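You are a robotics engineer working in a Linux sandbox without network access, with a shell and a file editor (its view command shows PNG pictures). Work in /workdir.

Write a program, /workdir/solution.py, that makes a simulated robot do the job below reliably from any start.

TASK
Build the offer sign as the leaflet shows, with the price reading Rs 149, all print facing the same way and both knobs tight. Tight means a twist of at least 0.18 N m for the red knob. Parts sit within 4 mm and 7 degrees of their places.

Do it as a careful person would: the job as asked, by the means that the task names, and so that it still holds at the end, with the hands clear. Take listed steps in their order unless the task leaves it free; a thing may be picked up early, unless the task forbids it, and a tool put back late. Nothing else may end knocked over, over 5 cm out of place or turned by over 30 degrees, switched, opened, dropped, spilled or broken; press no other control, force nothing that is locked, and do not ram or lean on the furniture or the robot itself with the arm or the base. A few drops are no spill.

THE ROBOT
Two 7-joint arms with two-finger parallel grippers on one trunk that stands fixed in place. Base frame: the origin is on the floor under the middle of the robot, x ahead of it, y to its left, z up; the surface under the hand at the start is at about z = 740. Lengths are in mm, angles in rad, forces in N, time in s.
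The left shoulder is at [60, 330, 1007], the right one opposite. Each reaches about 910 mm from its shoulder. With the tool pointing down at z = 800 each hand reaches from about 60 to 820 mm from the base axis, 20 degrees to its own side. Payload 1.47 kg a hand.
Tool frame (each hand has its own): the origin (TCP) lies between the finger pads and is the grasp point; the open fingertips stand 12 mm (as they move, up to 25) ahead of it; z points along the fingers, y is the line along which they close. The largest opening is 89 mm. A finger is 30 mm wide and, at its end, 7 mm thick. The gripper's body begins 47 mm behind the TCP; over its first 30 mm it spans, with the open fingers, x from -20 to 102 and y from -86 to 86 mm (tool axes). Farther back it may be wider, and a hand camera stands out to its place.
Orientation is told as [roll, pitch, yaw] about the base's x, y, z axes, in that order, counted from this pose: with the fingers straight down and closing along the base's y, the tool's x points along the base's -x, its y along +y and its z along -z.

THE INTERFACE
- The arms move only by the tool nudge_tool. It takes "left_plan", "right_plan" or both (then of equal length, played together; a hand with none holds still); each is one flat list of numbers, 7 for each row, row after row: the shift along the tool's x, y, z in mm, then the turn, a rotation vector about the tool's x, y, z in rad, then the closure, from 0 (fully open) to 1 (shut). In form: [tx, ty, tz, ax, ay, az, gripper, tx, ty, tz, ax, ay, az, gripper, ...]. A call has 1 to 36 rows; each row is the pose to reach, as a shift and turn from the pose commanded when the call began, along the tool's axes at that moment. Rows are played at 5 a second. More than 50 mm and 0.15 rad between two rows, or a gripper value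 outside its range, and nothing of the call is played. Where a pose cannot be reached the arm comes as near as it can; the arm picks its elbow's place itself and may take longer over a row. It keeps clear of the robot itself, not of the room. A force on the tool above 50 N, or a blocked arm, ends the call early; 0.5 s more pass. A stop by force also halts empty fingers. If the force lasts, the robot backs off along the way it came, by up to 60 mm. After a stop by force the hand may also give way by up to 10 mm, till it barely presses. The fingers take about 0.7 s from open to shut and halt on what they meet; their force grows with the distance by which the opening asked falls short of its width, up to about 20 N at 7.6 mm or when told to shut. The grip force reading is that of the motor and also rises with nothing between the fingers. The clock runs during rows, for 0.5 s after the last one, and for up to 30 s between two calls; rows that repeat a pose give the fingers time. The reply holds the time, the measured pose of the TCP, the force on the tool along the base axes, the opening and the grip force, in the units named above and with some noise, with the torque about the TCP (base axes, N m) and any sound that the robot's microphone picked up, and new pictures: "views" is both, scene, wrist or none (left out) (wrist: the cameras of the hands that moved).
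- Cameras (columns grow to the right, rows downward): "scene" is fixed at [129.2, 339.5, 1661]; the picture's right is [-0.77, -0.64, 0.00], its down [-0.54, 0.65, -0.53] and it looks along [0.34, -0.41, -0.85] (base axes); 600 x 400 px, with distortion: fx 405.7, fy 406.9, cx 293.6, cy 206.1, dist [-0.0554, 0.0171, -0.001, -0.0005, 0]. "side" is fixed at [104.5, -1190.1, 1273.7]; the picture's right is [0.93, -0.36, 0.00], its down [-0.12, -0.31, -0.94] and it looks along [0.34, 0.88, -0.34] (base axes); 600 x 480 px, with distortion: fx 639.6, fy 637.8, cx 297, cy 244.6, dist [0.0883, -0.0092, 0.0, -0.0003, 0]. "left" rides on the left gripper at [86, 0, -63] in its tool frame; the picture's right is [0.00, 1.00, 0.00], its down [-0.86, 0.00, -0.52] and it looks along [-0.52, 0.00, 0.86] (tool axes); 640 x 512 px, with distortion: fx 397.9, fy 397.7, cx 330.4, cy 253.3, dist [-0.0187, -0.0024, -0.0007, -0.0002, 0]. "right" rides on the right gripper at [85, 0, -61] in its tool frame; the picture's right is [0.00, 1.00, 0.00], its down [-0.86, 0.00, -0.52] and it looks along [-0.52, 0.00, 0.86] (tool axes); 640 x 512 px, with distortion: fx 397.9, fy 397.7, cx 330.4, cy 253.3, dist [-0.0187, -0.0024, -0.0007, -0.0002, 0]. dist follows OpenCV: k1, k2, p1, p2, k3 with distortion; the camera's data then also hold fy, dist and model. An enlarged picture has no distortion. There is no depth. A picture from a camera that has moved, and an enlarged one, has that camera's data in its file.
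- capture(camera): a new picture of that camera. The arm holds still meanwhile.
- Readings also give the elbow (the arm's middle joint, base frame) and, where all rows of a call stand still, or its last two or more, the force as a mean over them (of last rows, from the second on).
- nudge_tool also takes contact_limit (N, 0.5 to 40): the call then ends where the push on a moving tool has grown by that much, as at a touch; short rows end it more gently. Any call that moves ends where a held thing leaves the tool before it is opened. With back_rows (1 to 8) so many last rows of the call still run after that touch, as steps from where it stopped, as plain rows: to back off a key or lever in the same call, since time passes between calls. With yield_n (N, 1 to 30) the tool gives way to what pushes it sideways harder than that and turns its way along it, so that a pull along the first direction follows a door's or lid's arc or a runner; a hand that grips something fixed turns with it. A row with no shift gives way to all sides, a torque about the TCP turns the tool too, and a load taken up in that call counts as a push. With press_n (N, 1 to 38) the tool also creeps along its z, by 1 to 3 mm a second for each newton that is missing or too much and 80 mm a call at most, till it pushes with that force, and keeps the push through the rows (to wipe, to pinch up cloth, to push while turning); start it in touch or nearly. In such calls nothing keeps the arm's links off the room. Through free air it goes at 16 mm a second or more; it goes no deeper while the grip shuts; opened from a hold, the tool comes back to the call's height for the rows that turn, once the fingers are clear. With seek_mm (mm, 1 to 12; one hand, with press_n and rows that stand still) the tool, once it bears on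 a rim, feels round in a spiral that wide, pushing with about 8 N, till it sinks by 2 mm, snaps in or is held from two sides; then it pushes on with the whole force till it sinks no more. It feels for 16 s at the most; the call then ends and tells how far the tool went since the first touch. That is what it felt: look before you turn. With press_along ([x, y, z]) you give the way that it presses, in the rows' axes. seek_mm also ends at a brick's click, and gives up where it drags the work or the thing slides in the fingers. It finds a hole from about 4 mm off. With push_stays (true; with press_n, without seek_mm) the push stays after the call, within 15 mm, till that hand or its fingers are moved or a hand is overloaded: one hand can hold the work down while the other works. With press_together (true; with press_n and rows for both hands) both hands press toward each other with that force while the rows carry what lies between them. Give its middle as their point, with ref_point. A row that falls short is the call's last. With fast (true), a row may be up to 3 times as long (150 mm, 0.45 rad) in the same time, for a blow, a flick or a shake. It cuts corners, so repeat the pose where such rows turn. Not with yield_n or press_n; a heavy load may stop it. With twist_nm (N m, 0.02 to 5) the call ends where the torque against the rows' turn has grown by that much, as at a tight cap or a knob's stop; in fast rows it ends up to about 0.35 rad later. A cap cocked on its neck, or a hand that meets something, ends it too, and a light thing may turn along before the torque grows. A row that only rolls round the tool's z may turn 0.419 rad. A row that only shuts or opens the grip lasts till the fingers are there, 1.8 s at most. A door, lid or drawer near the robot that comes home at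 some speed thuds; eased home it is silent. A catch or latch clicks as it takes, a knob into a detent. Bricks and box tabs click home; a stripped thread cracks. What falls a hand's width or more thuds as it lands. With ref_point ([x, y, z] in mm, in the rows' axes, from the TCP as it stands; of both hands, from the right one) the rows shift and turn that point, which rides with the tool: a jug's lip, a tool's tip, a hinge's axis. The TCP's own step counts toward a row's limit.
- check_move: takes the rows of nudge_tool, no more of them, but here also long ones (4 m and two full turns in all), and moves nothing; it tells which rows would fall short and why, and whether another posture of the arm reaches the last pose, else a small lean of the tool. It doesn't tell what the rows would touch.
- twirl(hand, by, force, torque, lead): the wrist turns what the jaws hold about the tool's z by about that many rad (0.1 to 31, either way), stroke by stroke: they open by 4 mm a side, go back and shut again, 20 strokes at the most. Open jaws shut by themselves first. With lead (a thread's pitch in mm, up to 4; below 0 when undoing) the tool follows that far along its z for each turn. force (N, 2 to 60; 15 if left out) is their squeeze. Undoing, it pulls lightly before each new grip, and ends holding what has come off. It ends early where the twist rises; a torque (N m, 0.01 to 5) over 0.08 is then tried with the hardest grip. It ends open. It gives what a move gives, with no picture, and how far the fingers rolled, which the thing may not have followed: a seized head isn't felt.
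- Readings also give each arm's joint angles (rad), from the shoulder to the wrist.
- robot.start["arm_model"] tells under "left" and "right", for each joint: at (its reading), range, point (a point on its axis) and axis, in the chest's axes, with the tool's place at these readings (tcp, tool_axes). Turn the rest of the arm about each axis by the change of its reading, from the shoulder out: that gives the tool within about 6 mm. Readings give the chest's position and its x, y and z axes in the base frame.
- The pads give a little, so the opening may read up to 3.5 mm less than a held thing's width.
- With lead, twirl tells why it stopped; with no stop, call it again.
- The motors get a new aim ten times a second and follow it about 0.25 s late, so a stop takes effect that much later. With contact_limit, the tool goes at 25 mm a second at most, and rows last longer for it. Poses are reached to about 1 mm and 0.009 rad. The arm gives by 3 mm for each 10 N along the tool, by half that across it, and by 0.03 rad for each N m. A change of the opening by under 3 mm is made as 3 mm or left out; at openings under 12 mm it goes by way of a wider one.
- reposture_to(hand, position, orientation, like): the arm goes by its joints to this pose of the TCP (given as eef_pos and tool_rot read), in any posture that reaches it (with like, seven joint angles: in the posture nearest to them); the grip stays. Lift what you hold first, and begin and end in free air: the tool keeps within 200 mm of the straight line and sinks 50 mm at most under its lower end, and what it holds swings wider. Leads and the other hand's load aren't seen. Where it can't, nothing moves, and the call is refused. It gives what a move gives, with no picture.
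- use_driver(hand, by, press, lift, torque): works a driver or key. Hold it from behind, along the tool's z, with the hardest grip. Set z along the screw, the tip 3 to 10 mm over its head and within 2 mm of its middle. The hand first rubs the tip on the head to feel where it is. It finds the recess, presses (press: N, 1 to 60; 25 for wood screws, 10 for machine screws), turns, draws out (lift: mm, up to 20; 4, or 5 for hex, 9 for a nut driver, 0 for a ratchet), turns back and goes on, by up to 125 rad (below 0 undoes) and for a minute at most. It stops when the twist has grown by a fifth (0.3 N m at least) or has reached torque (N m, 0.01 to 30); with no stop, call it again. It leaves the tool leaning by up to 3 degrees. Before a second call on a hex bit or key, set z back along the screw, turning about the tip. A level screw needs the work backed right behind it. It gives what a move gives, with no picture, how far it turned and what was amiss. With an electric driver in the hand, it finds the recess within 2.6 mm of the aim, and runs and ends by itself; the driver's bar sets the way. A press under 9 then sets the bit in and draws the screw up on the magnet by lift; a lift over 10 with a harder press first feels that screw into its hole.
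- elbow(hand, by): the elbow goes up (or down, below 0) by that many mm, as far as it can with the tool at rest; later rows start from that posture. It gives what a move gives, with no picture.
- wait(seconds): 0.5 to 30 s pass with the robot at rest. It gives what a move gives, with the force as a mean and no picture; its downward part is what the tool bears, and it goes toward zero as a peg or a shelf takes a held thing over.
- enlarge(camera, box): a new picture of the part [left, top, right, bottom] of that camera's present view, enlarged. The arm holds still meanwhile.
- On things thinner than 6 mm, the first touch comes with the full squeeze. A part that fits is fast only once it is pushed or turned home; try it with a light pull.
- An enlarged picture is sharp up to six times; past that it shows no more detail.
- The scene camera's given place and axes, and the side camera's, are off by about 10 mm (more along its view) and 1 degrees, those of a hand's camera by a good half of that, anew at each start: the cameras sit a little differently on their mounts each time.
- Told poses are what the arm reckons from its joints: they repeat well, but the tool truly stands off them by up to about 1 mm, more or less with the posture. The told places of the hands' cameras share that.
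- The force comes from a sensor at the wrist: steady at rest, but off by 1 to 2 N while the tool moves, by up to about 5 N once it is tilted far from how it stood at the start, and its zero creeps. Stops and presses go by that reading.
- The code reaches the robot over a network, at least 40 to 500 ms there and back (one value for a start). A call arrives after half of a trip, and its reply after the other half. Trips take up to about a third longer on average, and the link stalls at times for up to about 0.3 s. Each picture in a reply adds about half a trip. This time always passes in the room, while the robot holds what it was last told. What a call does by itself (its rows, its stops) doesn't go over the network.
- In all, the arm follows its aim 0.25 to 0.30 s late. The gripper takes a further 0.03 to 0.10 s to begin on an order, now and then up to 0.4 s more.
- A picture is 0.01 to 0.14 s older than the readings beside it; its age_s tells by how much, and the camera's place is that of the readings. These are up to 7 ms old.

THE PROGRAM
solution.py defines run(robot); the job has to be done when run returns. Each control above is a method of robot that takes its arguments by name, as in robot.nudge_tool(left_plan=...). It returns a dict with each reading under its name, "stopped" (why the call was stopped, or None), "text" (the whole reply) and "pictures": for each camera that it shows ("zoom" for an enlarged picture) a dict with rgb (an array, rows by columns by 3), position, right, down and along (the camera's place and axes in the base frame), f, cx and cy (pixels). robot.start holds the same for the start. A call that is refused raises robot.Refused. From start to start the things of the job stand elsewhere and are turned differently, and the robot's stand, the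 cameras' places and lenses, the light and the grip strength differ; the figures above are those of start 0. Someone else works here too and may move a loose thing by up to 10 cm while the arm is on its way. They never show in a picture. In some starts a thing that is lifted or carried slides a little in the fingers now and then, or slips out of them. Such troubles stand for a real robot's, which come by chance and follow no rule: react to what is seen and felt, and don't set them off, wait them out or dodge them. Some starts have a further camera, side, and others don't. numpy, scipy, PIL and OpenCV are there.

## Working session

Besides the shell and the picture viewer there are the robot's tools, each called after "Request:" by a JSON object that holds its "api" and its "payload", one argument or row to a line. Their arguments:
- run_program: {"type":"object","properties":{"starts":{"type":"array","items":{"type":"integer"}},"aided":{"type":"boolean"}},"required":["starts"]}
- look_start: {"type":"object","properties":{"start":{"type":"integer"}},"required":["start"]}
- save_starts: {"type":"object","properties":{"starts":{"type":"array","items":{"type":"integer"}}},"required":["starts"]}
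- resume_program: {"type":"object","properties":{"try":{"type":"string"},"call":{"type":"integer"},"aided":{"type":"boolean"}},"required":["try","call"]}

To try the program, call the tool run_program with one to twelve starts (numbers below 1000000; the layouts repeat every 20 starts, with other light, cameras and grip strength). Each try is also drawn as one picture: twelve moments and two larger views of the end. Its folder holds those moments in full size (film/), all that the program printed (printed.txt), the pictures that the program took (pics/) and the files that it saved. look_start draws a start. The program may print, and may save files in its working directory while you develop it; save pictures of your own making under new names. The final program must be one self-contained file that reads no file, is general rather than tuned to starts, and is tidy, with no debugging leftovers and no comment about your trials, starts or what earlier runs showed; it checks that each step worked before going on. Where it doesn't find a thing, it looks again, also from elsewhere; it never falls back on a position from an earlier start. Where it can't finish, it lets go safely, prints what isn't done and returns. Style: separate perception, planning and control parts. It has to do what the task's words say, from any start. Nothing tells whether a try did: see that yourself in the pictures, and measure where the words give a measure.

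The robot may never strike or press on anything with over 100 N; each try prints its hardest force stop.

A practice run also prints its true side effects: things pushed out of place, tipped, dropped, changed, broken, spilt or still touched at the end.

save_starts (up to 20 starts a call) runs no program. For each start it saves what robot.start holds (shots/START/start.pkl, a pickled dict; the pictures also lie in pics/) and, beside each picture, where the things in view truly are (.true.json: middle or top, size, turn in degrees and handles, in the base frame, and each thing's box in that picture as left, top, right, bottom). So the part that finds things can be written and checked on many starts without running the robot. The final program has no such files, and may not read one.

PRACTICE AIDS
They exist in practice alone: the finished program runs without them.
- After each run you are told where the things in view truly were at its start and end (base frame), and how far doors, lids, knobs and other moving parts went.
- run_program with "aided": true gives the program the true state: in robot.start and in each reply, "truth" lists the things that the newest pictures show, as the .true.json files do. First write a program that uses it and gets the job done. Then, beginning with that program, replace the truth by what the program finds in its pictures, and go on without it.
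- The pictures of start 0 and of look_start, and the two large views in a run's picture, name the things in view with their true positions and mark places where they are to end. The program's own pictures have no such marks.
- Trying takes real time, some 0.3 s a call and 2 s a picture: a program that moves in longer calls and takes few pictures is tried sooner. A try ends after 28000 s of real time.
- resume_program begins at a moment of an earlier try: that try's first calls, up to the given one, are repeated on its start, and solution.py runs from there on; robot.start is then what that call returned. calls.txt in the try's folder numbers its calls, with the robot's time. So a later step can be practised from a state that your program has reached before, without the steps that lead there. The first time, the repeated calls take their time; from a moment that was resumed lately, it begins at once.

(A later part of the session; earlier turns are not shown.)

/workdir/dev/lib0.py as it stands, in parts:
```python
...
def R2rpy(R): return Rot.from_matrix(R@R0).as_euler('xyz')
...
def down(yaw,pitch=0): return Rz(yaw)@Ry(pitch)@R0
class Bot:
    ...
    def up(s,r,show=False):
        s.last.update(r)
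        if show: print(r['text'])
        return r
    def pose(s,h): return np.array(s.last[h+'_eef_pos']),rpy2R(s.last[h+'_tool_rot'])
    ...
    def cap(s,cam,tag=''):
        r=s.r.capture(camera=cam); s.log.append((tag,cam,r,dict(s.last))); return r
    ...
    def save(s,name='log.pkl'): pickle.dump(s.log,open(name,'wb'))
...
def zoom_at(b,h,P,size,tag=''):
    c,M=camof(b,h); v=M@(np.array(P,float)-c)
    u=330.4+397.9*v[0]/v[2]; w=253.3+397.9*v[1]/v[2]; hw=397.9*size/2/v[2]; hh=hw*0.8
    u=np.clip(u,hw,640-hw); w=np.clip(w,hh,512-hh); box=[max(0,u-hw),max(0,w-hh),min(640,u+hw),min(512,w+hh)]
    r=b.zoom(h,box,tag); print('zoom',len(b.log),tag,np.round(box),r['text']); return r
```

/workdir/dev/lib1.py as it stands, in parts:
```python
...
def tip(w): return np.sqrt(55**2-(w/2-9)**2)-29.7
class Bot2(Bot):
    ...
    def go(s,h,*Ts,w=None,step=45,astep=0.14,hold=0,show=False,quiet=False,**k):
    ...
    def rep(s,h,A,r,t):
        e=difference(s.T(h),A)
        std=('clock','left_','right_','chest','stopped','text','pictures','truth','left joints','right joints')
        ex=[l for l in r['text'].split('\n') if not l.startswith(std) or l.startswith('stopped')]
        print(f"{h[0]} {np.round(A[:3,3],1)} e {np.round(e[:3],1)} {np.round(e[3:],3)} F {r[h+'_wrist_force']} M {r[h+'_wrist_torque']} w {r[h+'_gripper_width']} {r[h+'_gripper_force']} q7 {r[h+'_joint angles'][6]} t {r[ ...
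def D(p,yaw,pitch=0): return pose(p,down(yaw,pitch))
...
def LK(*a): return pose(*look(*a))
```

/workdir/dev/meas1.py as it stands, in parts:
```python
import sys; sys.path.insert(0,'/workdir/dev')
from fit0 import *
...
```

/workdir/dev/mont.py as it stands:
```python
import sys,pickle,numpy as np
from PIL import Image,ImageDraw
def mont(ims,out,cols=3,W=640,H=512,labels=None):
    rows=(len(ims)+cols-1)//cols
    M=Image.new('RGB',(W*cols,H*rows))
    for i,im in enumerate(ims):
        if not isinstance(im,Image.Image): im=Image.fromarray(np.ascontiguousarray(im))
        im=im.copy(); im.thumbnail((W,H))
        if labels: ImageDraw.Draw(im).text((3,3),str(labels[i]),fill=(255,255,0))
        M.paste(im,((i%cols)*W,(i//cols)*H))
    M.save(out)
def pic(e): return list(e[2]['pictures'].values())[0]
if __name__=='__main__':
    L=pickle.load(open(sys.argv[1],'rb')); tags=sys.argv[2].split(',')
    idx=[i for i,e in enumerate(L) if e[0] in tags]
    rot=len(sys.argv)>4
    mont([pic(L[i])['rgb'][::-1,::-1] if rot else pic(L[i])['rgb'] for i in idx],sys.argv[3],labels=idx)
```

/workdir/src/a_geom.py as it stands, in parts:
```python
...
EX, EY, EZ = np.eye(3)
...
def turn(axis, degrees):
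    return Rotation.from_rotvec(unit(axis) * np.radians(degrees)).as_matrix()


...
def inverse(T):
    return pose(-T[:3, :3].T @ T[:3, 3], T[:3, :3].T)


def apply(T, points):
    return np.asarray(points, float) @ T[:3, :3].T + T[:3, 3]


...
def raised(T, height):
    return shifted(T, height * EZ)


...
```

View /tmp/m.png

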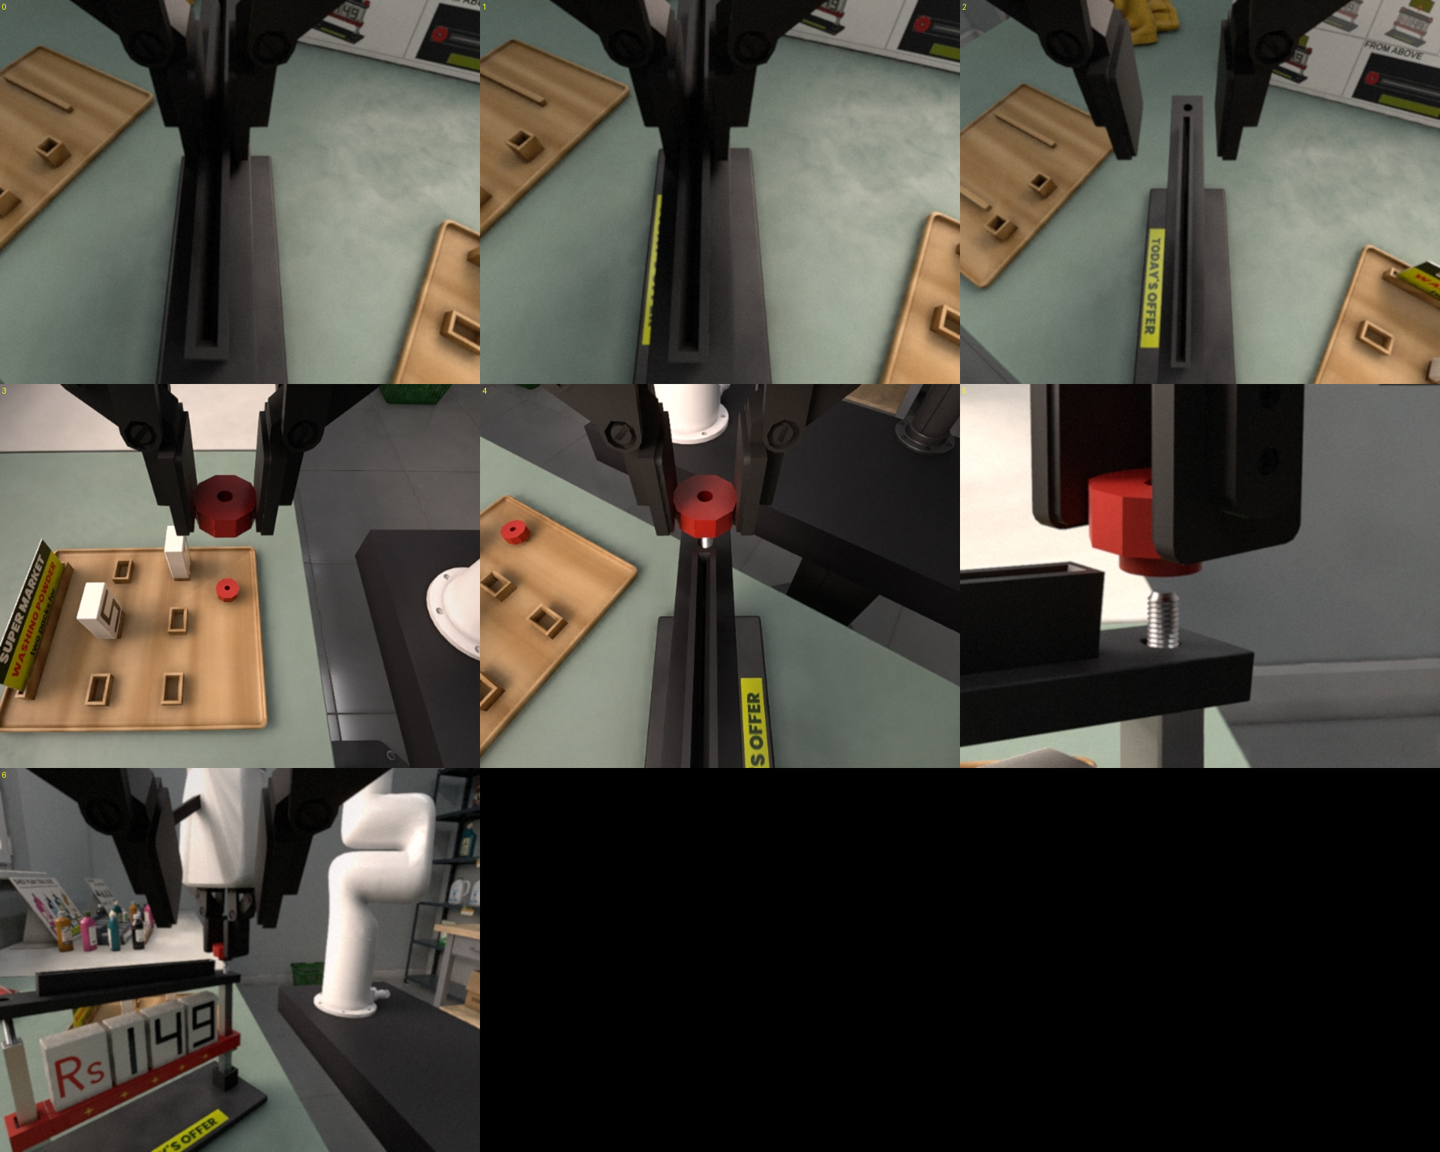

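```bash
cd /workdir; cat > solution.py <<'E'
import os,sys
sys.path.insert(0,'/workdir/dev')
from lib1 import *
np.set_printoptions(suppress=True)
def run(robot):
    b=Bot2(robot)
    h='left'
    F=pose([440.07,-48.28,740.16],turn(EZ,-147.13))
    G=D([0,0,12+tip(10)],180)
    def P(x,y,z,a=0): return F@pose([x,y,147+z],turn(EZ,a))@G
    b.go(h,raised(b.T(h),0),hold=3)
    b.go(h,P(0,0,60),hold=3)
    R=np.c_[[0,0,1.],[-1,0,0],[0,-1,0]]
    b.go(h,D([430,100,1100],90))
    T=pose([430,60,1130],turn(EX,-75)@down(90))
    b.go(h,T); 
    r=b.up(robot.reposture_to(hand='right',position=[float(v) for v in LK([430,35,1125],80,-5,230)[:3,3]],orientation=[float(v) for v in R2rpy(LK([430,35,1125],80,-5,230)[:3,:3])])); b.cmd['right']=b.T('right'); print(r['text'][-900:])
    b.cap('right','a')
    for x in (100,-100): zoom_at(b,'right',apply(b.T(h),[x,0,37]),60,'a')
    b.save()
E
```

```text
(no output)
```

Request:
{"api": "resume_program", "payload": {
  "try": "009_start0",
  "call": 110
}}

```text
start 0: the program ran to its end; ended at 183 s after 8 calls; force stops 0; side effects: sign top is still touched; picture: runs/010_start0/film.png
truly, at the start (base frame, mm): sign foot middle [439.0, -47.0, 757.0], turned -147.0 degrees; sign post middle [369.0, 179.0, 824.0], turned -88.0 degrees; sign post middle [439.0, 182.0, 824.0], turned -88.0 degrees; red price rail middle [536.0, 315.0, 761.0], turned -170.0 degrees; rupee price block middle [426.0, -318.0, 781.0], turned -89.0 degrees; one price block middle [499.0, -242.0, 781.0], turned -89.0 degrees; four price block middle [502.0, -386.0, 781.0], turned -89.0 degrees; nine price block middle [424.0, -243.0, 781.0], turned -89.0 degrees; black top rail middle [436.0, 252.0, 768.0], turned 2.0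 degrees; offer poster middle [573.0, -313.0, 781.0], turned -89.0 degrees; red knob middle [368.0, -276.0, 754.0], turned 91.0 degrees; red knob middle [369.0, -356.0, 754.0], turned 91.0 degrees; seven price block middle [427.0, -390.0, 781.0], turned -89.0 degrees; five price block middle [501.0, -314.0, 781.0], turned -89.0 degrees; price block tray middle [466.0, -314.0, 752.0], turned -89.0 degrees; sign frame tray middle [435.0, 257.0, 754.0], turned -88.0 degrees
truly, at the end (base frame, mm): sign foot middle [439.0, -47.0, 757.0], turned -147.0 degrees; sign post middle [355.0, -101.0, 830.0], turned -57.0 degrees; sign post middle [522.0, 8.0, 830.0], turned -57.0 degrees; red price rail middle [439.0, -47.0, 815.0], turned -147.0 degrees; rupee price block middle [490.0, -15.0, 846.0], turned -147.0 degrees; one price block middle [456.0, -37.0, 846.0], turned -147.0 degrees; four price block middle [423.0, -58.0, 846.0], turned -147.0 degrees; nine price block middle [388.0, -81.0, 846.0], turned -147.0 degrees; black top rail middle [431.0, 39.0, 1123.0], turned -89.0 degrees; offer poster middle [572.0, -313.0, 781.0], turned -89.0 degrees; red knob middle [367.0, -276.0, 754.0], turned 91.0 degrees; red knob middle [369.0, -356.0, 754.0], turned 91.0 degrees; sign frame tray middle [436.0, 256.0, 754.0], turned -87.0 degrees; five price block middle [500.0, -314.0, 781.0], turned -89.0 degrees
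l [440.2 -48.5 934.8] e [-0.6  0.9  0.6] [-0.003  0.003 -0.   ] F [-0.3, -0.3, 0.9] M [0.11, -0.16, 0.0] w 9.5 19.2 q7 -1.737 t 171.5/2.4 
l [440.1 -48.3 984.3] e [ 0.1  0.5 -0.2] [-0.005  0.008 -0.005] F [-0.3, -0.2, -0.6] M [0.03, -0.04, 0.02] w 9.5 19.9 q7 -1.754 t 173.2/2.2 
l [ 430.  100. 1100.] e [ 0.7  1.1 -0.8] [-0.005  0.004  0.003] F [-0.3, 0.2, -0.9] M [-0.01, -0.05, 0.0] w 9.5 20.1 q7 -1.035 t 175.6/2.2 
l [ 430.   60. 1130.] e [ 1.1  1.2 -1.1] [-0.005  0.007 -0.001] F [-1.3, -0.3, -0.4] M [0.07, -0.05, 0.17] w 9.5 20.2 q7 -1.965 t 178.5/3.1 
clock: 182.3
left_eef_pos: [431.4, 61.4, 1129.3]
left_tool_rot: [0.037, 1.314, 1.606]
left_wrist_force: [-1.1, 0.0, -0.2]
left_wrist_torque: [0.1, -0.04, 0.14]
left_gripper_width: 9.5
left_gripper_force: 19.7
left_joint angles: [0.468, -0.319, -0.295, 2.33, 1.33, 1.257, -1.962]
left_elbow: [26.9, 364.0, 1301.0]
right_eef_pos: [406.5, -98.6, 1154.5]
right_tool_rot: [0.002, -1.11, 1.391]
right_wrist_force: [-0.8, -0.4, 0.9]
right_wrist_torque: [-0.12, -0.05, -0.15]
right_gripper_width: 40.0
right_gripper_force: 0.1
right_joint angles: [0.086, -0.576, 0.031, 2.396, 1.183, 1.208, 1.464]
right_elbow: [-54.9, -338.0, 1281.0]
chest position: [-0.1, -0.3, 1006.9]
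chest axes: [[1.0, 0.0, -0.0001], [0.0, 1.0, 0.0], [0.0001, 0.0, 1.0]]
zoom 2 a [257. 392. 374. 485.] 5.36 times; it has an f, cx and cy of its own
zoom 3 a [285.  43. 385. 123.] 6.26 times; it has an f, cx and cy of its own
```

```bash
cd /workdir; python3 - <<'E'
import sys,pickle,numpy as np
sys.path.insert(0,'dev')
from mont import *
L=pickle.load(open('runs/010_start0/log.pkl','rb'))
ims=[(255*(pic(e)['rgb'][::-1,::-1]/255.)**0.5).astype(np.uint8) for e in L]
mont(ims,'/tmp/m.png',W=480,H=384)
E
```

```text
(no output)
```

View /tmp/m.png

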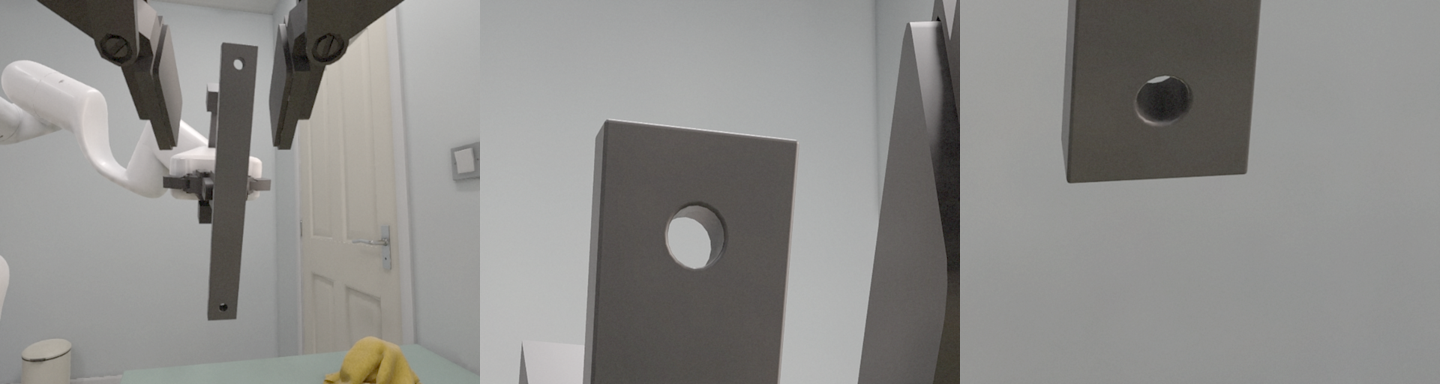

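```bash
cd /workdir; cat > solution.py <<'E'
import os,sys
sys.path.insert(0,'/workdir/dev')
from lib1 import *
np.set_printoptions(suppress=True)
def run(robot):
    b=Bot2(robot)
    h='left'
    F=pose([440.07,-48.28,740.16],turn(EZ,-147.13))
    G=D([0,0,12+tip(10)],180)
    def P(x,y,z,a=0): return F@pose([x,y,147+z],turn(EZ,a))@G
    def feel():
        r=b.up(robot.wait(seconds=0.5)); return np.r_[r[h+'_wrist_force'],r[h+'_wrist_torque']]
    f0=feel(); good=None
    import io,contextlib
    for x,y in [(0,0),(1.5,0),(0,1.5),(-1.5,0),(0,-1.5),(3,0),(0,3),(-3,0),(0,-3),(0,0)]:
        with contextlib.redirect_stdout(io.StringIO()):
            b.go(h,P(x,y,27),P(x,y,24),P(x,y,17.5),step=3,hold=2)
        f=feel()-f0; E=inverse(F)@b.T(h)@inverse(G)
        print((x,y),'at',np.round(E[:3,3],1),np.round(Rot.from_matrix(E[:3,:3]).as_rotvec()*100,1),'F',np.round(F[:3,:3].T@f[:3],1),'M',np.round(F[:3,:3].T@f[3:],2))
        if f[2]<0.5 and good is None: good=(x,y)
        with contextlib.redirect_stdout(io.StringIO()): b.go(h,P(x,y,27))
    x,y=good
    b.go(h,P(x,y,24),P(x,y,17.5),step=3,hold=2); print(feel()-f0)
    b.go(h,P(x,y,-2),contact_limit=5,step=4); print(feel()-f0)
    b.go(h,w=30,hold=2); b.go(h,P(0,0,100)); b.cap(h,'a')
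    b.go(h,D([400,300,1050],120))
    h='right'
    K=pose([367.3,-276.45,745.7],turn(EZ,-90)); G=D([0,0,7+tip(27)],0)
    b.go(h,raised(K@G,250),w=45); b.go(h,raised(K@G,20)); b.go(h,K@G,contact_limit=5)
    b.go(h,w=0,hold=2); b.go(h,raised(K@G,220),hold=2)
    F=pose([439.2,-47.6,739.8],turn(EZ,-147.1))
    P=F@pose([100,0,168])@G
    b.go(h,raised(P,40),raised(P,4),hold=1); b.cmd[h]=b.T(h); b.go(h,raised(P,3),hold=1)
    b.go('left',LK(apply(F,[100,0,168]),-30+360-70,15,330))
    b.go(h,hold=1)
E
```

```text
(no output)
```

Request:
{"api": "resume_program", "payload": {
  "try": "008_start0",
  "call": 108
}}

```text
start 0: the program ran to its end; ended at 244 s after 48 calls; force stops 0; side effects: sign knob is still touched; picture: runs/011_start0/film.png
truly, at the start (base frame, mm): sign foot middle [439.0, -47.0, 757.0], turned -147.0 degrees; sign post middle [369.0, 179.0, 824.0], turned -88.0 degrees; sign post middle [439.0, 182.0, 824.0], turned -88.0 degrees; red price rail middle [536.0, 315.0, 761.0], turned -170.0 degrees; rupee price block middle [426.0, -318.0, 781.0], turned -89.0 degrees; one price block middle [499.0, -242.0, 781.0], turned -89.0 degrees; four price block middle [502.0, -386.0, 781.0], turned -89.0 degrees; nine price block middle [424.0, -243.0, 781.0], turned -89.0 degrees; black top rail middle [436.0, 252.0, 768.0], turned 2.0 degrees; offer poster middle [573.0, -313.0, 781.0], turned -89.0 degrees; red knob middle [368.0, -276.0, 754.0], turned 91.0 degrees; red knob middle [369.0, -356.0, 754.0], turned 91.0 degrees; seven price block middle [427.0, -390.0, 781.0], turned -89.0 degrees; five price block middle [501.0, -314.0, 781.0], turned -89.0 degrees; price block tray middle [466.0, -314.0, 752.0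], turned -89.0 degrees; sign frame tray middle [435.0, 257.0, 754.0], turned -88.0 degrees
truly, at the end (base frame, mm): sign foot middle [439.0, -47.0, 757.0], turned -147.0 degrees; sign post middle [355.0, -101.0, 830.0], turned -57.0 degrees; sign post middle [523.0, 8.0, 830.0], turned -57.0 degrees; red price rail middle [440.0, -47.0, 815.0], turned -147.0 degrees; rupee price block middle [490.0, -14.0, 846.0], turned -147.0 degrees; one price block middle [456.0, -37.0, 846.0], turned -147.0 degrees; four price block middle [424.0, -58.0, 846.0], turned -147.0 degrees; nine price block middle [388.0, -80.0, 846.0], turned -147.0 degrees; black top rail middle [438.0, -47.0, 900.0], turned -147.0 degrees; offer poster middle [572.0, -313.0, 781.0], turned -89.0 degrees; red knob middle [356.0, -101.0, 918.0], turned 33.0 degrees; red knob middle [369.0, -356.0, 754.0], turned 91.0 degrees; five price block middle [500.0, -314.0, 781.0], turned -89.0 degrees; sign frame tray middle [436.0, 256.0, 754.0], turned -87.0 degrees; price block tray middle [465.0, -314.0, 752.0], turned -89.0 degrees; seven price block middle [426.0, -390.0, 781.0], turned -89.0 degrees
.1] M [0.03 0.03 0.02]
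(3, 0) at [  4.1   0.8 167.6] [ 0.3 -0.7 -0.5] F [ 0.6 -0.4  6.2] M [-0.02 -0.02  0.  ]
(0, 3) at [  0.6   4.  167.6] [ 0.3 -0.7 -0.5] F [ 0.6 -0.6  6.2] M [-0.01 -0.    0.  ]
(-3, 0) at [ -2.3   0.4 167.7] [ 0.5 -0.7 -0.5] F [ 0.4 -0.4  6.3] M [0.   0.02 0.  ]
(0, -3) at [  1.4  -2.8 165.9] [ 0.4 -1.6 -0.5] F [ 0.2 -0.   3.7] M [ 0.   -0.24  0.  ]
(0, 0) at [  0.8   0.3 166.1] [ 0.2  0.5 -0.5] F [ 0.6 -0.4  3.8] M [0.02 0.42 0.01]
l [439.3 -47.  941.8] e [-0.8 -0.2 -0.7] [-0.004  0.006 -0.005] F [-0.5, 0.0, -1.0] M [0.01, -0.07, 0.0] w 9.5 19.9 q7 -1.74 t 215.5/3.5 
[-0.4  -0.3   0.    0.04 -0.06  0.  ]
l [439.3 -47.  922.3] e [-0.5 -0.8  1.5] [-0.005  0.005 -0.005] F [-0.5, 0.1, 4.0] M [0.04, 0.03, 0.0] w 9.5 20.3 q7 -1.752 t 218.4/3.9 
[-0.6   0.2   4.1   0.01  0.02  0.  ]
l [439.3 -47.  922.3] e [-1.   0.4 -0.3] [-0.005  0.005 -0.005] F [-0.1, -0.2, 0.0] M [0.04, -0.02, 0.01] w 29.9 0.0 q7 -1.752 t 221.1/2.2 
l [ 440.1  -48.3 1024.3] e [-0.9  0.3 -0.7] [-0.005  0.005 -0.005] F [-0.6, -0.1, -0.3] M [0.03, -0.09, 0.01] w 29.9 0.2 q7 -1.761 t 222.5/1.2 
l [ 400.  300. 1050.] e [ 1.5  0.6 -0.6] [-0.001  0.005 -0.003] F [-0.1, -0.2, 0.0] M [0.04, -0.03, 0.01] w 29.9 0.1 q7 -0.939 t 225.9/2.2 
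r [ 367.3 -276.4 1027.8] e [ 0.8  0.1 -0.2] [-0.002  0.003  0.002] F [0.1, 0.0, 0.1] M [0.0, 0.01, 0.01] w 45.2 0.2 q7 -0.965 t 227.0/0.8 
r [ 367.3 -276.4  797.8] e [-0.2 -0.6  0.3] [-0.002  0.007  0.002] F [0.5, 0.3, 0.1] M [-0.03, 0.07, 0.0] w 45.2 0.1 q7 -0.986 t 228.9/1.3 
r [ 367.3 -276.4  777.8] e [ 0.1 -0.9  0.6] [-0.002  0.005  0.004] F [0.2, 0.3, 0.0] M [-0.04, 0.03, 0.01] w 45.2 0.1 q7 -1.042 t 230.5/1.1 
r [ 367.3 -276.4  777.8] e [ 0.  -0.8  0.7] [-0.002  0.004  0.004] F [0.1, 0.2, 0.0] M [-0.02, 0.03, 0.0] w 26.9 20.2 q7 -1.04 t 232.3/2.8 
r [ 367.3 -276.4  997.8] e [-0.3  0.4  0.3] [-0.004  0.002  0.002] F [0.1, 0.1, -0.4] M [-0.01, 0.03, 0.0] w 26.9 19.5 q7 -0.946 t 234.4/3.6 
r [ 355.2 -101.9  943.9] e [ 0.4 -0.2 -0.4] [-0.004  0.001  0.   ] F [0.4, -0.1, -0.4] M [0.01, 0.06, 0.0] w 26.9 20.0 q7 0.194 t 237.1/4.4 
r [ 355.2 -101.9  942.9] e [-0.4  0.8 -0.5] [-0.004  0.001  0.001] F [0.2, -0.1, -0.5] M [0.01, 0.04, 0.0] w 26.9 20.0 q7 0.194 t 238.2/1.6 
l [ 392.4  108.7 1008. ] e [ 0.6  0.6 -0.5] [-0.     0.008 -0.   ] F [-0.8, 0.1, 0.3] M [0.03, -0.1, 0.09] w 29.9 0.2 q7 1.199 t 242.8/6.2 
r [ 355.2 -101.9  942.9] e [-0.4  0.8 -0.4] [-0.004  0.001  0.001] F [0.1, 0.1, -0.1] M [-0.01, 0.02, 0.01] w 26.9 20.2 q7 0.194 t 244.0/1.6
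```

```bash
cd /workdir; d=$(ls -d runs/* | tail -1); head -16 $d/printed.txt; tail -1 $d/calls.txt
```

```text
(0, 0) at [ -0.1  -0.1 166.7] [ 0.2  0.5 -0.5] F [ 0.5 -0.2  3.2] M [0.02 0.37 0.  ]
(1.5, 0) at [  2.2   0.5 167.8] [ 0.4 -0.5 -0.5] F [ 0.4 -0.4  5.1] M [-0.    0.01  0.  ]
(0, 1.5) at [  0.2   2.1 167.8] [ 0.4 -0.5 -0.5] F [ 0.4 -0.4  4.9] M [0.01 0.01 0.01]
(-1.5, 0) at [ -1.3   0.1 166.3] [ 0.2  0.5 -0.5] F [0.7 0.  3.7] M [-0.01  0.41  0.01]
(0, -1.5) at [  0.9  -1.9 164.3] [-0.  -0.7 -0.5] F [ 0.3 -0.1  0.1] M [0.03 0.03 0.02]
(3, 0) at [  4.1   0.8 167.6] [ 0.3 -0.7 -0.5] F [ 0.6 -0.4  6.2] M [-0.02 -0.02  0.  ]
(0, 3) at [  0.6   4.  167.6] [ 0.3 -0.7 -0.5] F [ 0.6 -0.6  6.2] M [-0.01 -0.    0.  ]
(-3, 0) at [ -2.3   0.4 167.7] [ 0.5 -0.7 -0.5] F [ 0.4 -0.4  6.3] M [0.   0.02 0.  ]
(0, -3) at [  1.4  -2.8 165.9] [ 0.4 -1.6 -0.5] F [ 0.2 -0.   3.7] M [ 0.   -0.24  0.  ]
(0, 0) at [  0.8   0.3 166.1] [ 0.2  0.5 -0.5] F [ 0.6 -0.4  3.8] M [0.02 0.42 0.01]
l [439.3 -47.  941.8] e [-0.8 -0.2 -0.7] [-0.004  0.006 -0.005] F [-0.5, 0.0, -1.0] M [0.01, -0.07, 0.0] w 9.5 19.9 q7 -1.74 t 215.5/3.5 
[-0.4  -0.3   0.    0.04 -0.06  0.  ]
l [439.3 -47.  922.3] e [-0.5 -0.8  1.5] [-0.005  0.005 -0.005] F [-0.5, 0.1, 4.0] M [0.04, 0.03, 0.0] w 9.5 20.3 q7 -1.752 t 218.4/3.9 
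[-0.6   0.2   4.1   0.01  0.02  0.  ]
l [439.3 -47.  922.3] e [-1.   0.4 -0.3] [-0.005  0.005 -0.005] F [-0.1, -0.2, 0.0] M [0.04, -0.02, 0.01] w 29.9 0.0 q7 -1.752 t 221.1/2.2 
l [ 440.1  -48.3 1024.3] e [-0.9  0.3 -0.7] [-0.005  0.005 -0.005] F [-0.6, -0.1, -0.3] M [0.03, -0.09, 0.01] w 29.9 0.2 q7 -1.761 t 222.5/1.2 
156 244.0 s nudge_tool
```

```bash
cd /workdir; cat > solution.py <<'E'
import os,sys
sys.path.insert(0,'/workdir/dev')
from lib1 import *
np.set_printoptions(suppress=True)
def run(robot):
    b=Bot2(robot)
    h='right'
    F=pose([439.2,-47.6,739.8],turn(EZ,-147.1)); G=D([0,0,7+tip(27)],0)
    P=F@pose([100,0,168])@G
    def z(): zoom_at(b,'left',apply(F,[100,0,168]),90,'a')
    b.go(h,raised(P,-8),contact_limit=4,step=2); z()
    b.go(h,hold=2)
    for i in range(4):
        t=time.time(); r=b.up(robot.twirl(hand=h,by=3.2,lead=1.0,force=15)); b.cmd[h]=b.T(h); b.g[h]=1-r[h+'_gripper_width']/88.7
        b.rep(h,P,r,t); z()
    b.go(h,hold=1)
    b.save()
E
```

```text
(no output)
```

Request:
{"api": "resume_program", "payload": {
  "try": "011_start0",
  "call": 156
}}

```text
start 0: the program ran to its end; ended at 277 s after 12 calls; force stops 0; side effects: none; picture: runs/012_start0/film.png
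truly, at the start (base frame, mm): sign foot middle [439.0, -47.0, 757.0], turned -147.0 degrees; sign post middle [369.0, 179.0, 824.0], turned -88.0 degrees; sign post middle [439.0, 182.0, 824.0], turned -88.0 degrees; red price rail middle [536.0, 315.0, 761.0], turned -170.0 degrees; rupee price block middle [426.0, -318.0, 781.0], turned -89.0 degrees; one price block middle [499.0, -242.0, 781.0], turned -89.0 degrees; four price block middle [502.0, -386.0, 781.0], turned -89.0 degrees; nine price block middle [424.0, -243.0, 781.0], turned -89.0 degrees; black top rail middle [436.0, 252.0, 768.0], turned 2.0 degrees; offer poster middle [573.0, -313.0, 781.0], turned -89.0 degrees; red knob middle [368.0, -276.0, 754.0], turned 91.0 degrees; red knob middle [369.0, -356.0, 754.0], turned 91.0 degrees; seven price block middle [427.0, -390.0, 781.0], turned -89.0 degrees; five price block middle [501.0, -314.0, 781.0], turned -89.0 degrees; price block tray middle [466.0, -314.0, 752.0], turned -89.0 degrees; sign frame tray middle [435.0, 257.0, 754.0], turned -88.0 degrees
truly, at the end (base frame, mm): sign foot middle [439.0, -47.0, 757.0], turned -147.0 degrees; sign post middle [355.0, -101.0, 830.0], turned -57.0 degrees; sign post middle [523.0, 8.0, 830.0], turned -57.0 degrees; red price rail middle [439.0, -47.0, 815.0], turned -147.0 degrees; rupee price block middle [489.0, -14.0, 846.0], turned -147.0 degrees; one price block middle [455.0, -37.0, 846.0], turned -147.0 degrees; four price block middle [423.0, -58.0, 846.0], turned -147.0 degrees; nine price block middle [387.0, -80.0, 846.0], turned -147.0 degrees; black top rail middle [439.0, -45.0, 900.0], turned -147.0 degrees; offer poster middle [572.0, -313.0, 781.0], turned -89.0 degrees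; red knob middle [449.0, -190.0, 748.0], turned -47.0 degrees; red knob middle [369.0, -356.0, 754.0], turned 91.0 degrees; five price block middle [500.0, -314.0, 781.0], turned -89.0 degrees; sign frame tray middle [436.0, 256.0, 754.0], turned -87.0 degrees; price block tray middle [465.0, -314.0, 752.0], turned -89.0 degrees; seven price block middle [426.0, -390.0, 781.0], turned -89.0 degrees
r [ 355.2 -101.9  931.9] e [0.3 0.  8.3] [0.006 0.    0.001] F [-0.1, 0.1, 0.3] M [-0.01, -0.03, 0.01] w 26.9 19.6 q7 0.183 t 245.7/3.3 ["stopped in row 5 (right hand): the force on the tool changed by as much as was asked; the commanded pose now lies on the row's line, as far along as the tool got"]
zoom 1 a [277. 211. 385. 297.] 5.88 times; it has an f, cx and cy of its own
r [ 355.5 -101.9  940.2] e [-0.1  0.   0. ] [0. 0. 0.] F [-0.1, 0.0, 0.2] M [-0.01, -0.02, 0.01] w 26.9 20.3 q7 0.183 t 247.3/3.7 
r [ 355.2 -101.9  939.9] e [ 0.1  0.8 -2.8] [0.003 0.    0.544] F [0.0, -0.1, 0.1] M [0.02, 0.01, 0.0] w 0.0 13.3 q7 -0.386 t 267.7/25.6 ['heard: thud', 'fingers rolled: 2.618', 'strokes: 2', 'stopped: the grip shut on nothing']
zoom 2 a [277. 211. 385. 297.] 5.88 times; it has an f, cx and cy of its own
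r [ 355.2 -101.9  939.9] e [ 0.1  0.8 -2.8] [0.003 0.    0.544] F [0.0, -0.1, 0.1] M [0.02, 0.01, 0.0] w 0.0 13.4 q7 -0.386 t 270.2/2.0 ['fingers rolled: 0.0', 'strokes: 0', 'stopped: the jaws are shut, and hold nothing']
zoom 3 a [277. 211. 385. 297.] 5.88 times; it has an f, cx and cy of its own
r [ 355.2 -101.9  939.9] e [ 0.1  0.8 -2.8] [0.003 0.    0.544] F [0.0, 0.0, 0.2] M [-0.01, 0.01, 0.0] w 0.0 13.7 q7 -0.386 t 272.8/2.0 ['fingers rolled: 0.0', 'strokes: 0', 'stopped: the jaws are shut, and hold nothing']
zoom 4 a [277. 211. 385. 297.] 5.88 times; it has an f, cx and cy of its own
r [ 355.2 -101.9  939.9] e [ 0.1  0.8 -2.8] [0.003 0.    0.544] F [0.0, 0.0, 0.0] M [0.0, 0.0, 0.0] w 0.0 13.3 q7 -0.386 t 275.3/2.0 ['fingers rolled: 0.0', 'strokes: 0', 'stopped: the jaws are shut, and hold nothing']
zoom 5 a [277. 211. 385. 297.] 5.88 times; it has an f, cx and cy of its own
r [ 355.3 -101.1  937.1] e [0. 0. 0.] [0. 0. 0.] F [0.0, -0.2, 0.1] M [0.03, 0.0, 0.0] w 0.0 14.0 q7 -0.386 t 276.7/0.9
```

```bash
cd /workdir; d=$(ls -d runs/* | tail -1); cat > dev/m2.py <<'E'
import sys,pickle,numpy as np
sys.path.insert(0,'/workdir/dev')
from mont import *
L=pickle.load(open(sys.argv[1]+'/log.pkl','rb'))
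ims=[(255*(pic(e)['rgb'][::-1,::-1]/255.)**0.6).astype(np.uint8) for e in L]
W=int(sys.argv[2]) if len(sys.argv)>2 else 400
mont(ims,'/tmp/m.png',cols=int(sys.argv[3]) if len(sys.argv)>3 else 3,W=W,H=W*4//5,labels=list(range(len(ims))))
E
python3 dev/m2.py $d
```

```text
(no output)
```

View /tmp/m.png

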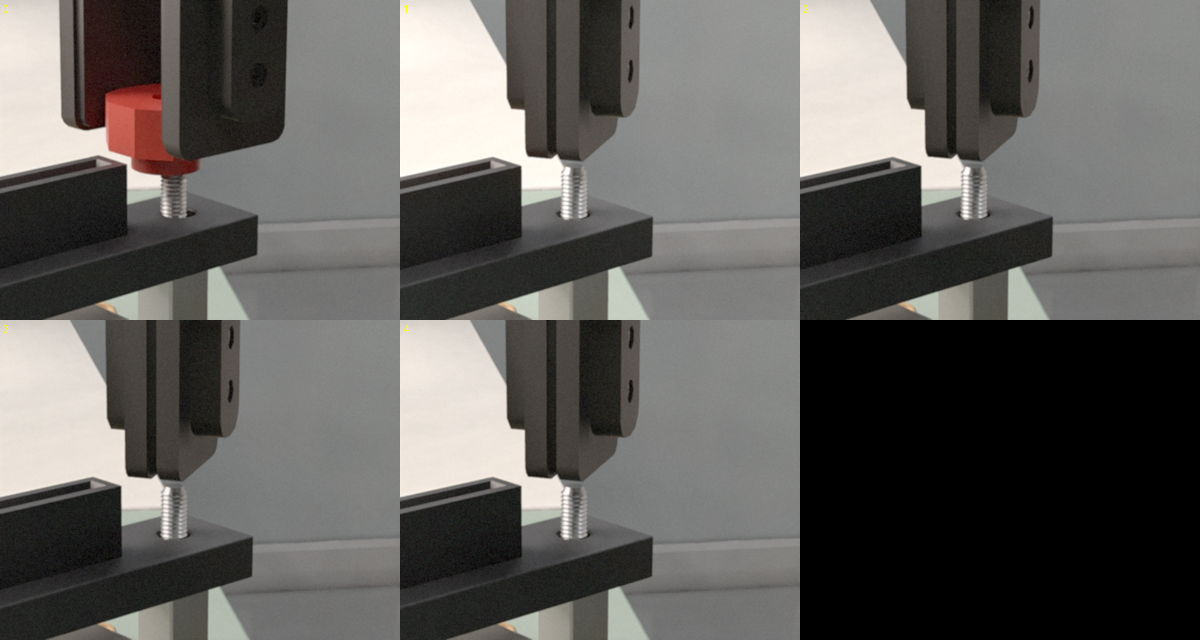

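```bash
cd /workdir; cat > solution.py <<'E'
import os,sys,io,contextlib
sys.path.insert(0,'/workdir/dev')
from lib1 import *
np.set_printoptions(suppress=True)
def run(robot):
    b=Bot2(robot)
    h='right'
    F=pose([439.2,-47.6,739.8],turn(EZ,-147.1)); G=D([0,0,7+tip(27)],0)
    def P(x,y,z,a=0): return F@pose([100+x,y,168+z],turn(EZ,a))@G
    def z(): zoom_at(b,'left',apply(F,[100,0,168]),90,'a')
    def feel():
        r=b.up(robot.wait(seconds=0.5)); return np.r_[r[h+'_wrist_force'],r[h+'_wrist_torque']]
    f0=feel(); res=[]
    for x,y in [(0,0),(1.5,0),(0,1.5),(-1.5,0),(0,-1.5),(1.2,-1.2),(3,0),(0,3),(-3,0),(0,-3)]:
        with contextlib.redirect_stdout(io.StringIO()):
            b.go(h,P(x,y,4),P(x,y,-3.5),step=2,hold=2)
        f=feel()-f0; E=inverse(F)@b.T(h)@inverse(G)
        print((x,y),'at',np.round(E[:3,3]-[100,0,168],1),np.round(Rot.from_matrix(E[:3,:3]).as_rotvec()*100,1),'F',np.round(F[:3,:3].T@f[:3],1),'M',np.round(F[:3,:3].T@f[3:],2))
        res.append((f[2],x,y))
        with contextlib.redirect_stdout(io.StringIO()): b.go(h,P(x,y,4))
    _,x,y=min(res)
    b.go(h,P(x,y,4),P(x,y,-3.5),step=2,hold=2); z()
    for i in range(1,5):
        b.go(h,b.cmd[h]@pose([0,0,0],turn(EZ,45)),press_n=5,hold=2); print(np.round((inverse(F)@b.T(h)@inverse(G))[:3,3],1))
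    z(); b.go(h,hold=1)
    b.save()
E
```

```text
(no output)
```

Request:
{"api": "resume_program", "payload": {
  "try": "011_start0",
  "call": 156
}}

```text
start 0: the program ran to its end; ended at 303 s after 39 calls; force stops 0; side effects: sign knob is still touched; picture: runs/013_start0/film.png
truly, at the start (base frame, mm): sign foot middle [439.0, -47.0, 757.0], turned -147.0 degrees; sign post middle [369.0, 179.0, 824.0], turned -88.0 degrees; sign post middle [439.0, 182.0, 824.0], turned -88.0 degrees; red price rail middle [536.0, 315.0, 761.0], turned -170.0 degrees; rupee price block middle [426.0, -318.0, 781.0], turned -89.0 degrees; one price block middle [499.0, -242.0, 781.0], turned -89.0 degrees; four price block middle [502.0, -386.0, 781.0], turned -89.0 degrees; nine price block middle [424.0, -243.0, 781.0], turned -89.0 degrees; black top rail middle [436.0, 252.0, 768.0], turned 2.0 degrees; offer poster middle [573.0, -313.0, 781.0], turned -89.0 degrees; red knob middle [368.0, -276.0, 754.0], turned 91.0 degrees; red knob middle [369.0, -356.0, 754.0], turned 91.0 degrees; seven price block middle [427.0, -390.0, 781.0], turned -89.0 degrees; five price block middle [501.0, -314.0, 781.0], turned -89.0 degrees; price block tray middle [466.0, -314.0, 752.0], turned -89.0 degrees; sign frame tray middle [435.0, 257.0, 754.0], turned -88.0 degrees
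truly, at the end (base frame, mm): sign foot middle [439.0, -47.0, 757.0], turned -147.0 degrees; sign post middle [351.0, -103.0, 830.0], turned -57.0 degrees; sign post middle [520.0, 5.0, 830.0], turned -57.0 degrees; red price rail middle [437.0, -49.0, 816.0], turned -147.0 degrees; rupee price block middle [488.0, -18.0, 847.0], turned -147.0 degrees; one price block middle [454.0, -40.0, 847.0], turned -147.0 degrees; four price block middle [421.0, -60.0, 847.0], turned -147.0 degrees; nine price block middle [385.0, -82.0, 847.0], turned -147.0 degrees; black top rail middle [434.0, -53.0, 900.0], turned -148.0 degrees; offer poster middle [572.0, -313.0, 781.0], turned -89.0 degrees; red knob middle [348.0, -106.0, 910.0], turned -147.0 degrees; red knob middle [369.0, -356.0, 754.0], turned 91.0 degrees; five price block middle [500.0, -314.0, 781.0], turned -89.0 degrees; sign frame tray middle [436.0, 256.0, 754.0], turned -87.0 degrees; price block tray middle [465.0, -314.0, 752.0], turned -89.0 degrees; seven price block middle [426.0, -390.0, 781.0], turned -89.0 degrees
(0, 0) at [-1.4  0.1  0.4] [-0.7  0.7  0.2] F [ 0.3 -0.1  5.3] M [ 0.   -0.05  0.  ]
(1.5, 0) at [ 1.2  0.3 -3.4] [-0.7  0.4  0.1] F [ 0.4 -0.4  0.1] M [0.04 0.06 0.  ]
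(0, 1.5) at [-1.6  1.5  0.4] [-0.9  0.9  0.1] F [ 0.5 -0.5  7.2] M [ 0.03 -0.02 -0.01]
(-1.5, 0) at [-2.4  0.4  0.4] [-0.7  0.7  0.1] F [0.5 0.  5.1] M [-0.    0.01 -0.01]
(0, -1.5) at [-0.5 -1.3 -3.2] [-0.7  0.4  0.1] F [ 0.3 -0.1  0. ] M [-0.    0.01  0.  ]
(1.2, -1.2) at [ 1.  -1.2 -3.5] [-0.7  0.4  0.1] F [-0.1 -0.4 -0.1] M [ 0.05 -0.03 -0.01]
(3, 0) at [2.1 0.7 0.4] [-0.7  0.7  0.2] F [ 0.4 -0.4  5.4] M [ 0.03 -0.01 -0.01]
(0, 3) at [-1.5  3.8  0.4] [-0.7  0.7  0.1] F [ 0.3 -0.2  5.5] M [ 0.01 -0.03 -0.01]
(-3, 0) at [-4.3  0.4  0.4] [-0.7  0.7  0.1] F [0.2 0.3 5.6] M [-0.04 -0.06 -0.01]
(0, -3) at [-1.7 -2.7  0.4] [-0.7  0.7  0.1] F [ 0.3 -0.3  5.4] M [ 0.04 -0.04  0.  ]
r [ 353.6 -101.6  936.4] e [ 0.5 -0.4  0.7] [0.008 0.    0.001] F [0.4, 0.0, -0.1] M [0.0, 0.06, 0.0] w 26.9 19.8 q7 0.187 t 292.1/4.3 
zoom 1 a [277. 211. 385. 297.] 5.88 times; it has an f, cx and cy of its own
r [ 353.6 -101.6  936.4] e [ 0.6  0.1 -1.3] [ 0.009 -0.003  0.004] F [-1.3, 0.5, 5.5] M [-0.05, 0.11, 0.13] w 26.9 19.9 q7 0.934 t 294.7/6.8 
[100.4  -1.1 163.2]
r [ 354.2 -101.5  935.1] e [0.4 0.4 0.8] [ 0.005  0.001 -0.006] F [-0.6, 1.3, 4.6] M [0.05, -0.02, 0.03] w 26.4 20.0 q7 1.681 t 297.1/9.1 
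[ 99.8  -1.4 164. ]
r [ 354.6 -101.1  935.9] e [0.9 0.5 2.1] [ 0.003 -0.011  0.002] F [0.7, 0.9, 5.6] M [0.17, -0.25, 0.08] w 26.9 20.3 q7 2.436 t 299.4/9.3 
[ 98.4  -1.2 166.1]
r [ 355.5 -100.6  938. ] e [ 0.3 -0.2 -0.4] [-0.013  0.007 -0.003] F [1.0, 0.1, 6.0] M [-0.07, 0.05, 0.03] w 26.9 20.2 q7 3.084 t 301.8/7.1 
[ 98.7  -0.6 165.7]
zoom 2 a [277. 211. 386. 297.] 5.88 times; it has an f, cx and cy of its own
r [ 355.8 -100.8  937.6] e [-0.1  0.1  0. ] [0. 0. 0.] F [1.0, 0.3, 6.5] M [-0.11, 0.02, 0.03] w 26.9 20.0 q7 3.063 t 303.2/2.7
```

```bash
cd /workdir; d=$(ls -d runs/* | tail -1); head -4 $d/printed.txt; tail -1 $d/calls.txt; python3 dev/m2.py $d
```

```text
(0, 0) at [-1.4  0.1  0.4] [-0.7  0.7  0.2] F [ 0.3 -0.1  5.3] M [ 0.   -0.05  0.  ]
(1.5, 0) at [ 1.2  0.3 -3.4] [-0.7  0.4  0.1] F [ 0.4 -0.4  0.1] M [0.04 0.06 0.  ]
(0, 1.5) at [-1.6  1.5  0.4] [-0.9  0.9  0.1] F [ 0.5 -0.5  7.2] M [ 0.03 -0.02 -0.01]
(-1.5, 0) at [-2.4  0.4  0.4] [-0.7  0.7  0.1] F [0.5 0.  5.1] M [-0.    0.01 -0.01]
195 303.2 s nudge_tool
```

View /tmp/m.png

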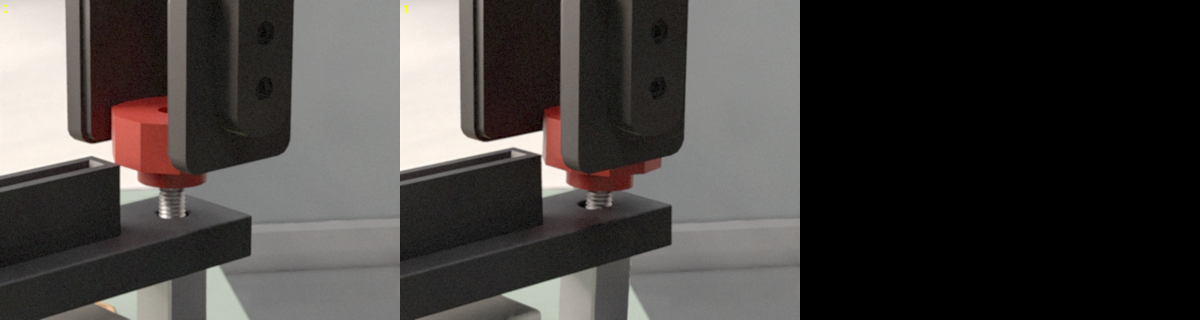

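```bash
cd /workdir; sed -n 186,190p runs/013_start0/calls.txt; cat > solution.py <<'E'
import os,sys,io,contextlib
sys.path.insert(0,'/workdir/dev')
from lib1 import *
np.set_printoptions(suppress=True)
def run(robot):
    b=Bot2(robot)
    h='right'
    F=pose([439.2,-47.6,739.8],turn(EZ,-147.1))
    def P(z,a=0): return F@pose([100.4,-0.8,z],turn(EZ,-a))@D([8,0,tip(27)],0)
    def z(): zoom_at(b,'left',apply(F,[100,0,168]),90,'a')
    def feel():
        r=b.up(robot.wait(seconds=0.5)); return np.r_[r[h+'_wrist_force'],r[h+'_wrist_torque']]
    b.go(h,w=34,hold=2); z(); H=169.
    b.go(h,P(H)); f0=feel()
    for i in range(34):
        with contextlib.redirect_stdout(io.StringIO()):
            b.go(h,*[P(H,a) for a in np.linspace(36 if i else 0,-36,10)[1:]],w=34,astep=0.149)
            b.go(h,w=0,hold=2); w0=b.last[h+'_gripper_width']
            r=b.go(h,*[P(H,a) for a in np.linspace(-36,36,10)[1:]],astep=0.149,twist_nm=0.25,hold=2)
            f=np.r_[r[h+'_wrist_force'],r[h+'_wrist_torque']]-f0
            st=r['stopped']; w1=r[h+'_gripper_width']
            b.go(h,w=34,hold=1)
            if i%5==4 or st: z()
        print(i,w0,w1,np.round(f,2),r['clock'],st,r.get('heard'))
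        if st: break
        H=max(166.5,H-0.15)
    b.go(h,hold=1)
    b.save()
E
```

```text
186 288.8 s wait
187 289.7 s nudge_tool
188 292.1 s nudge_tool
189 292.3 s enlarge
190 294.7 s nudge_tool
```

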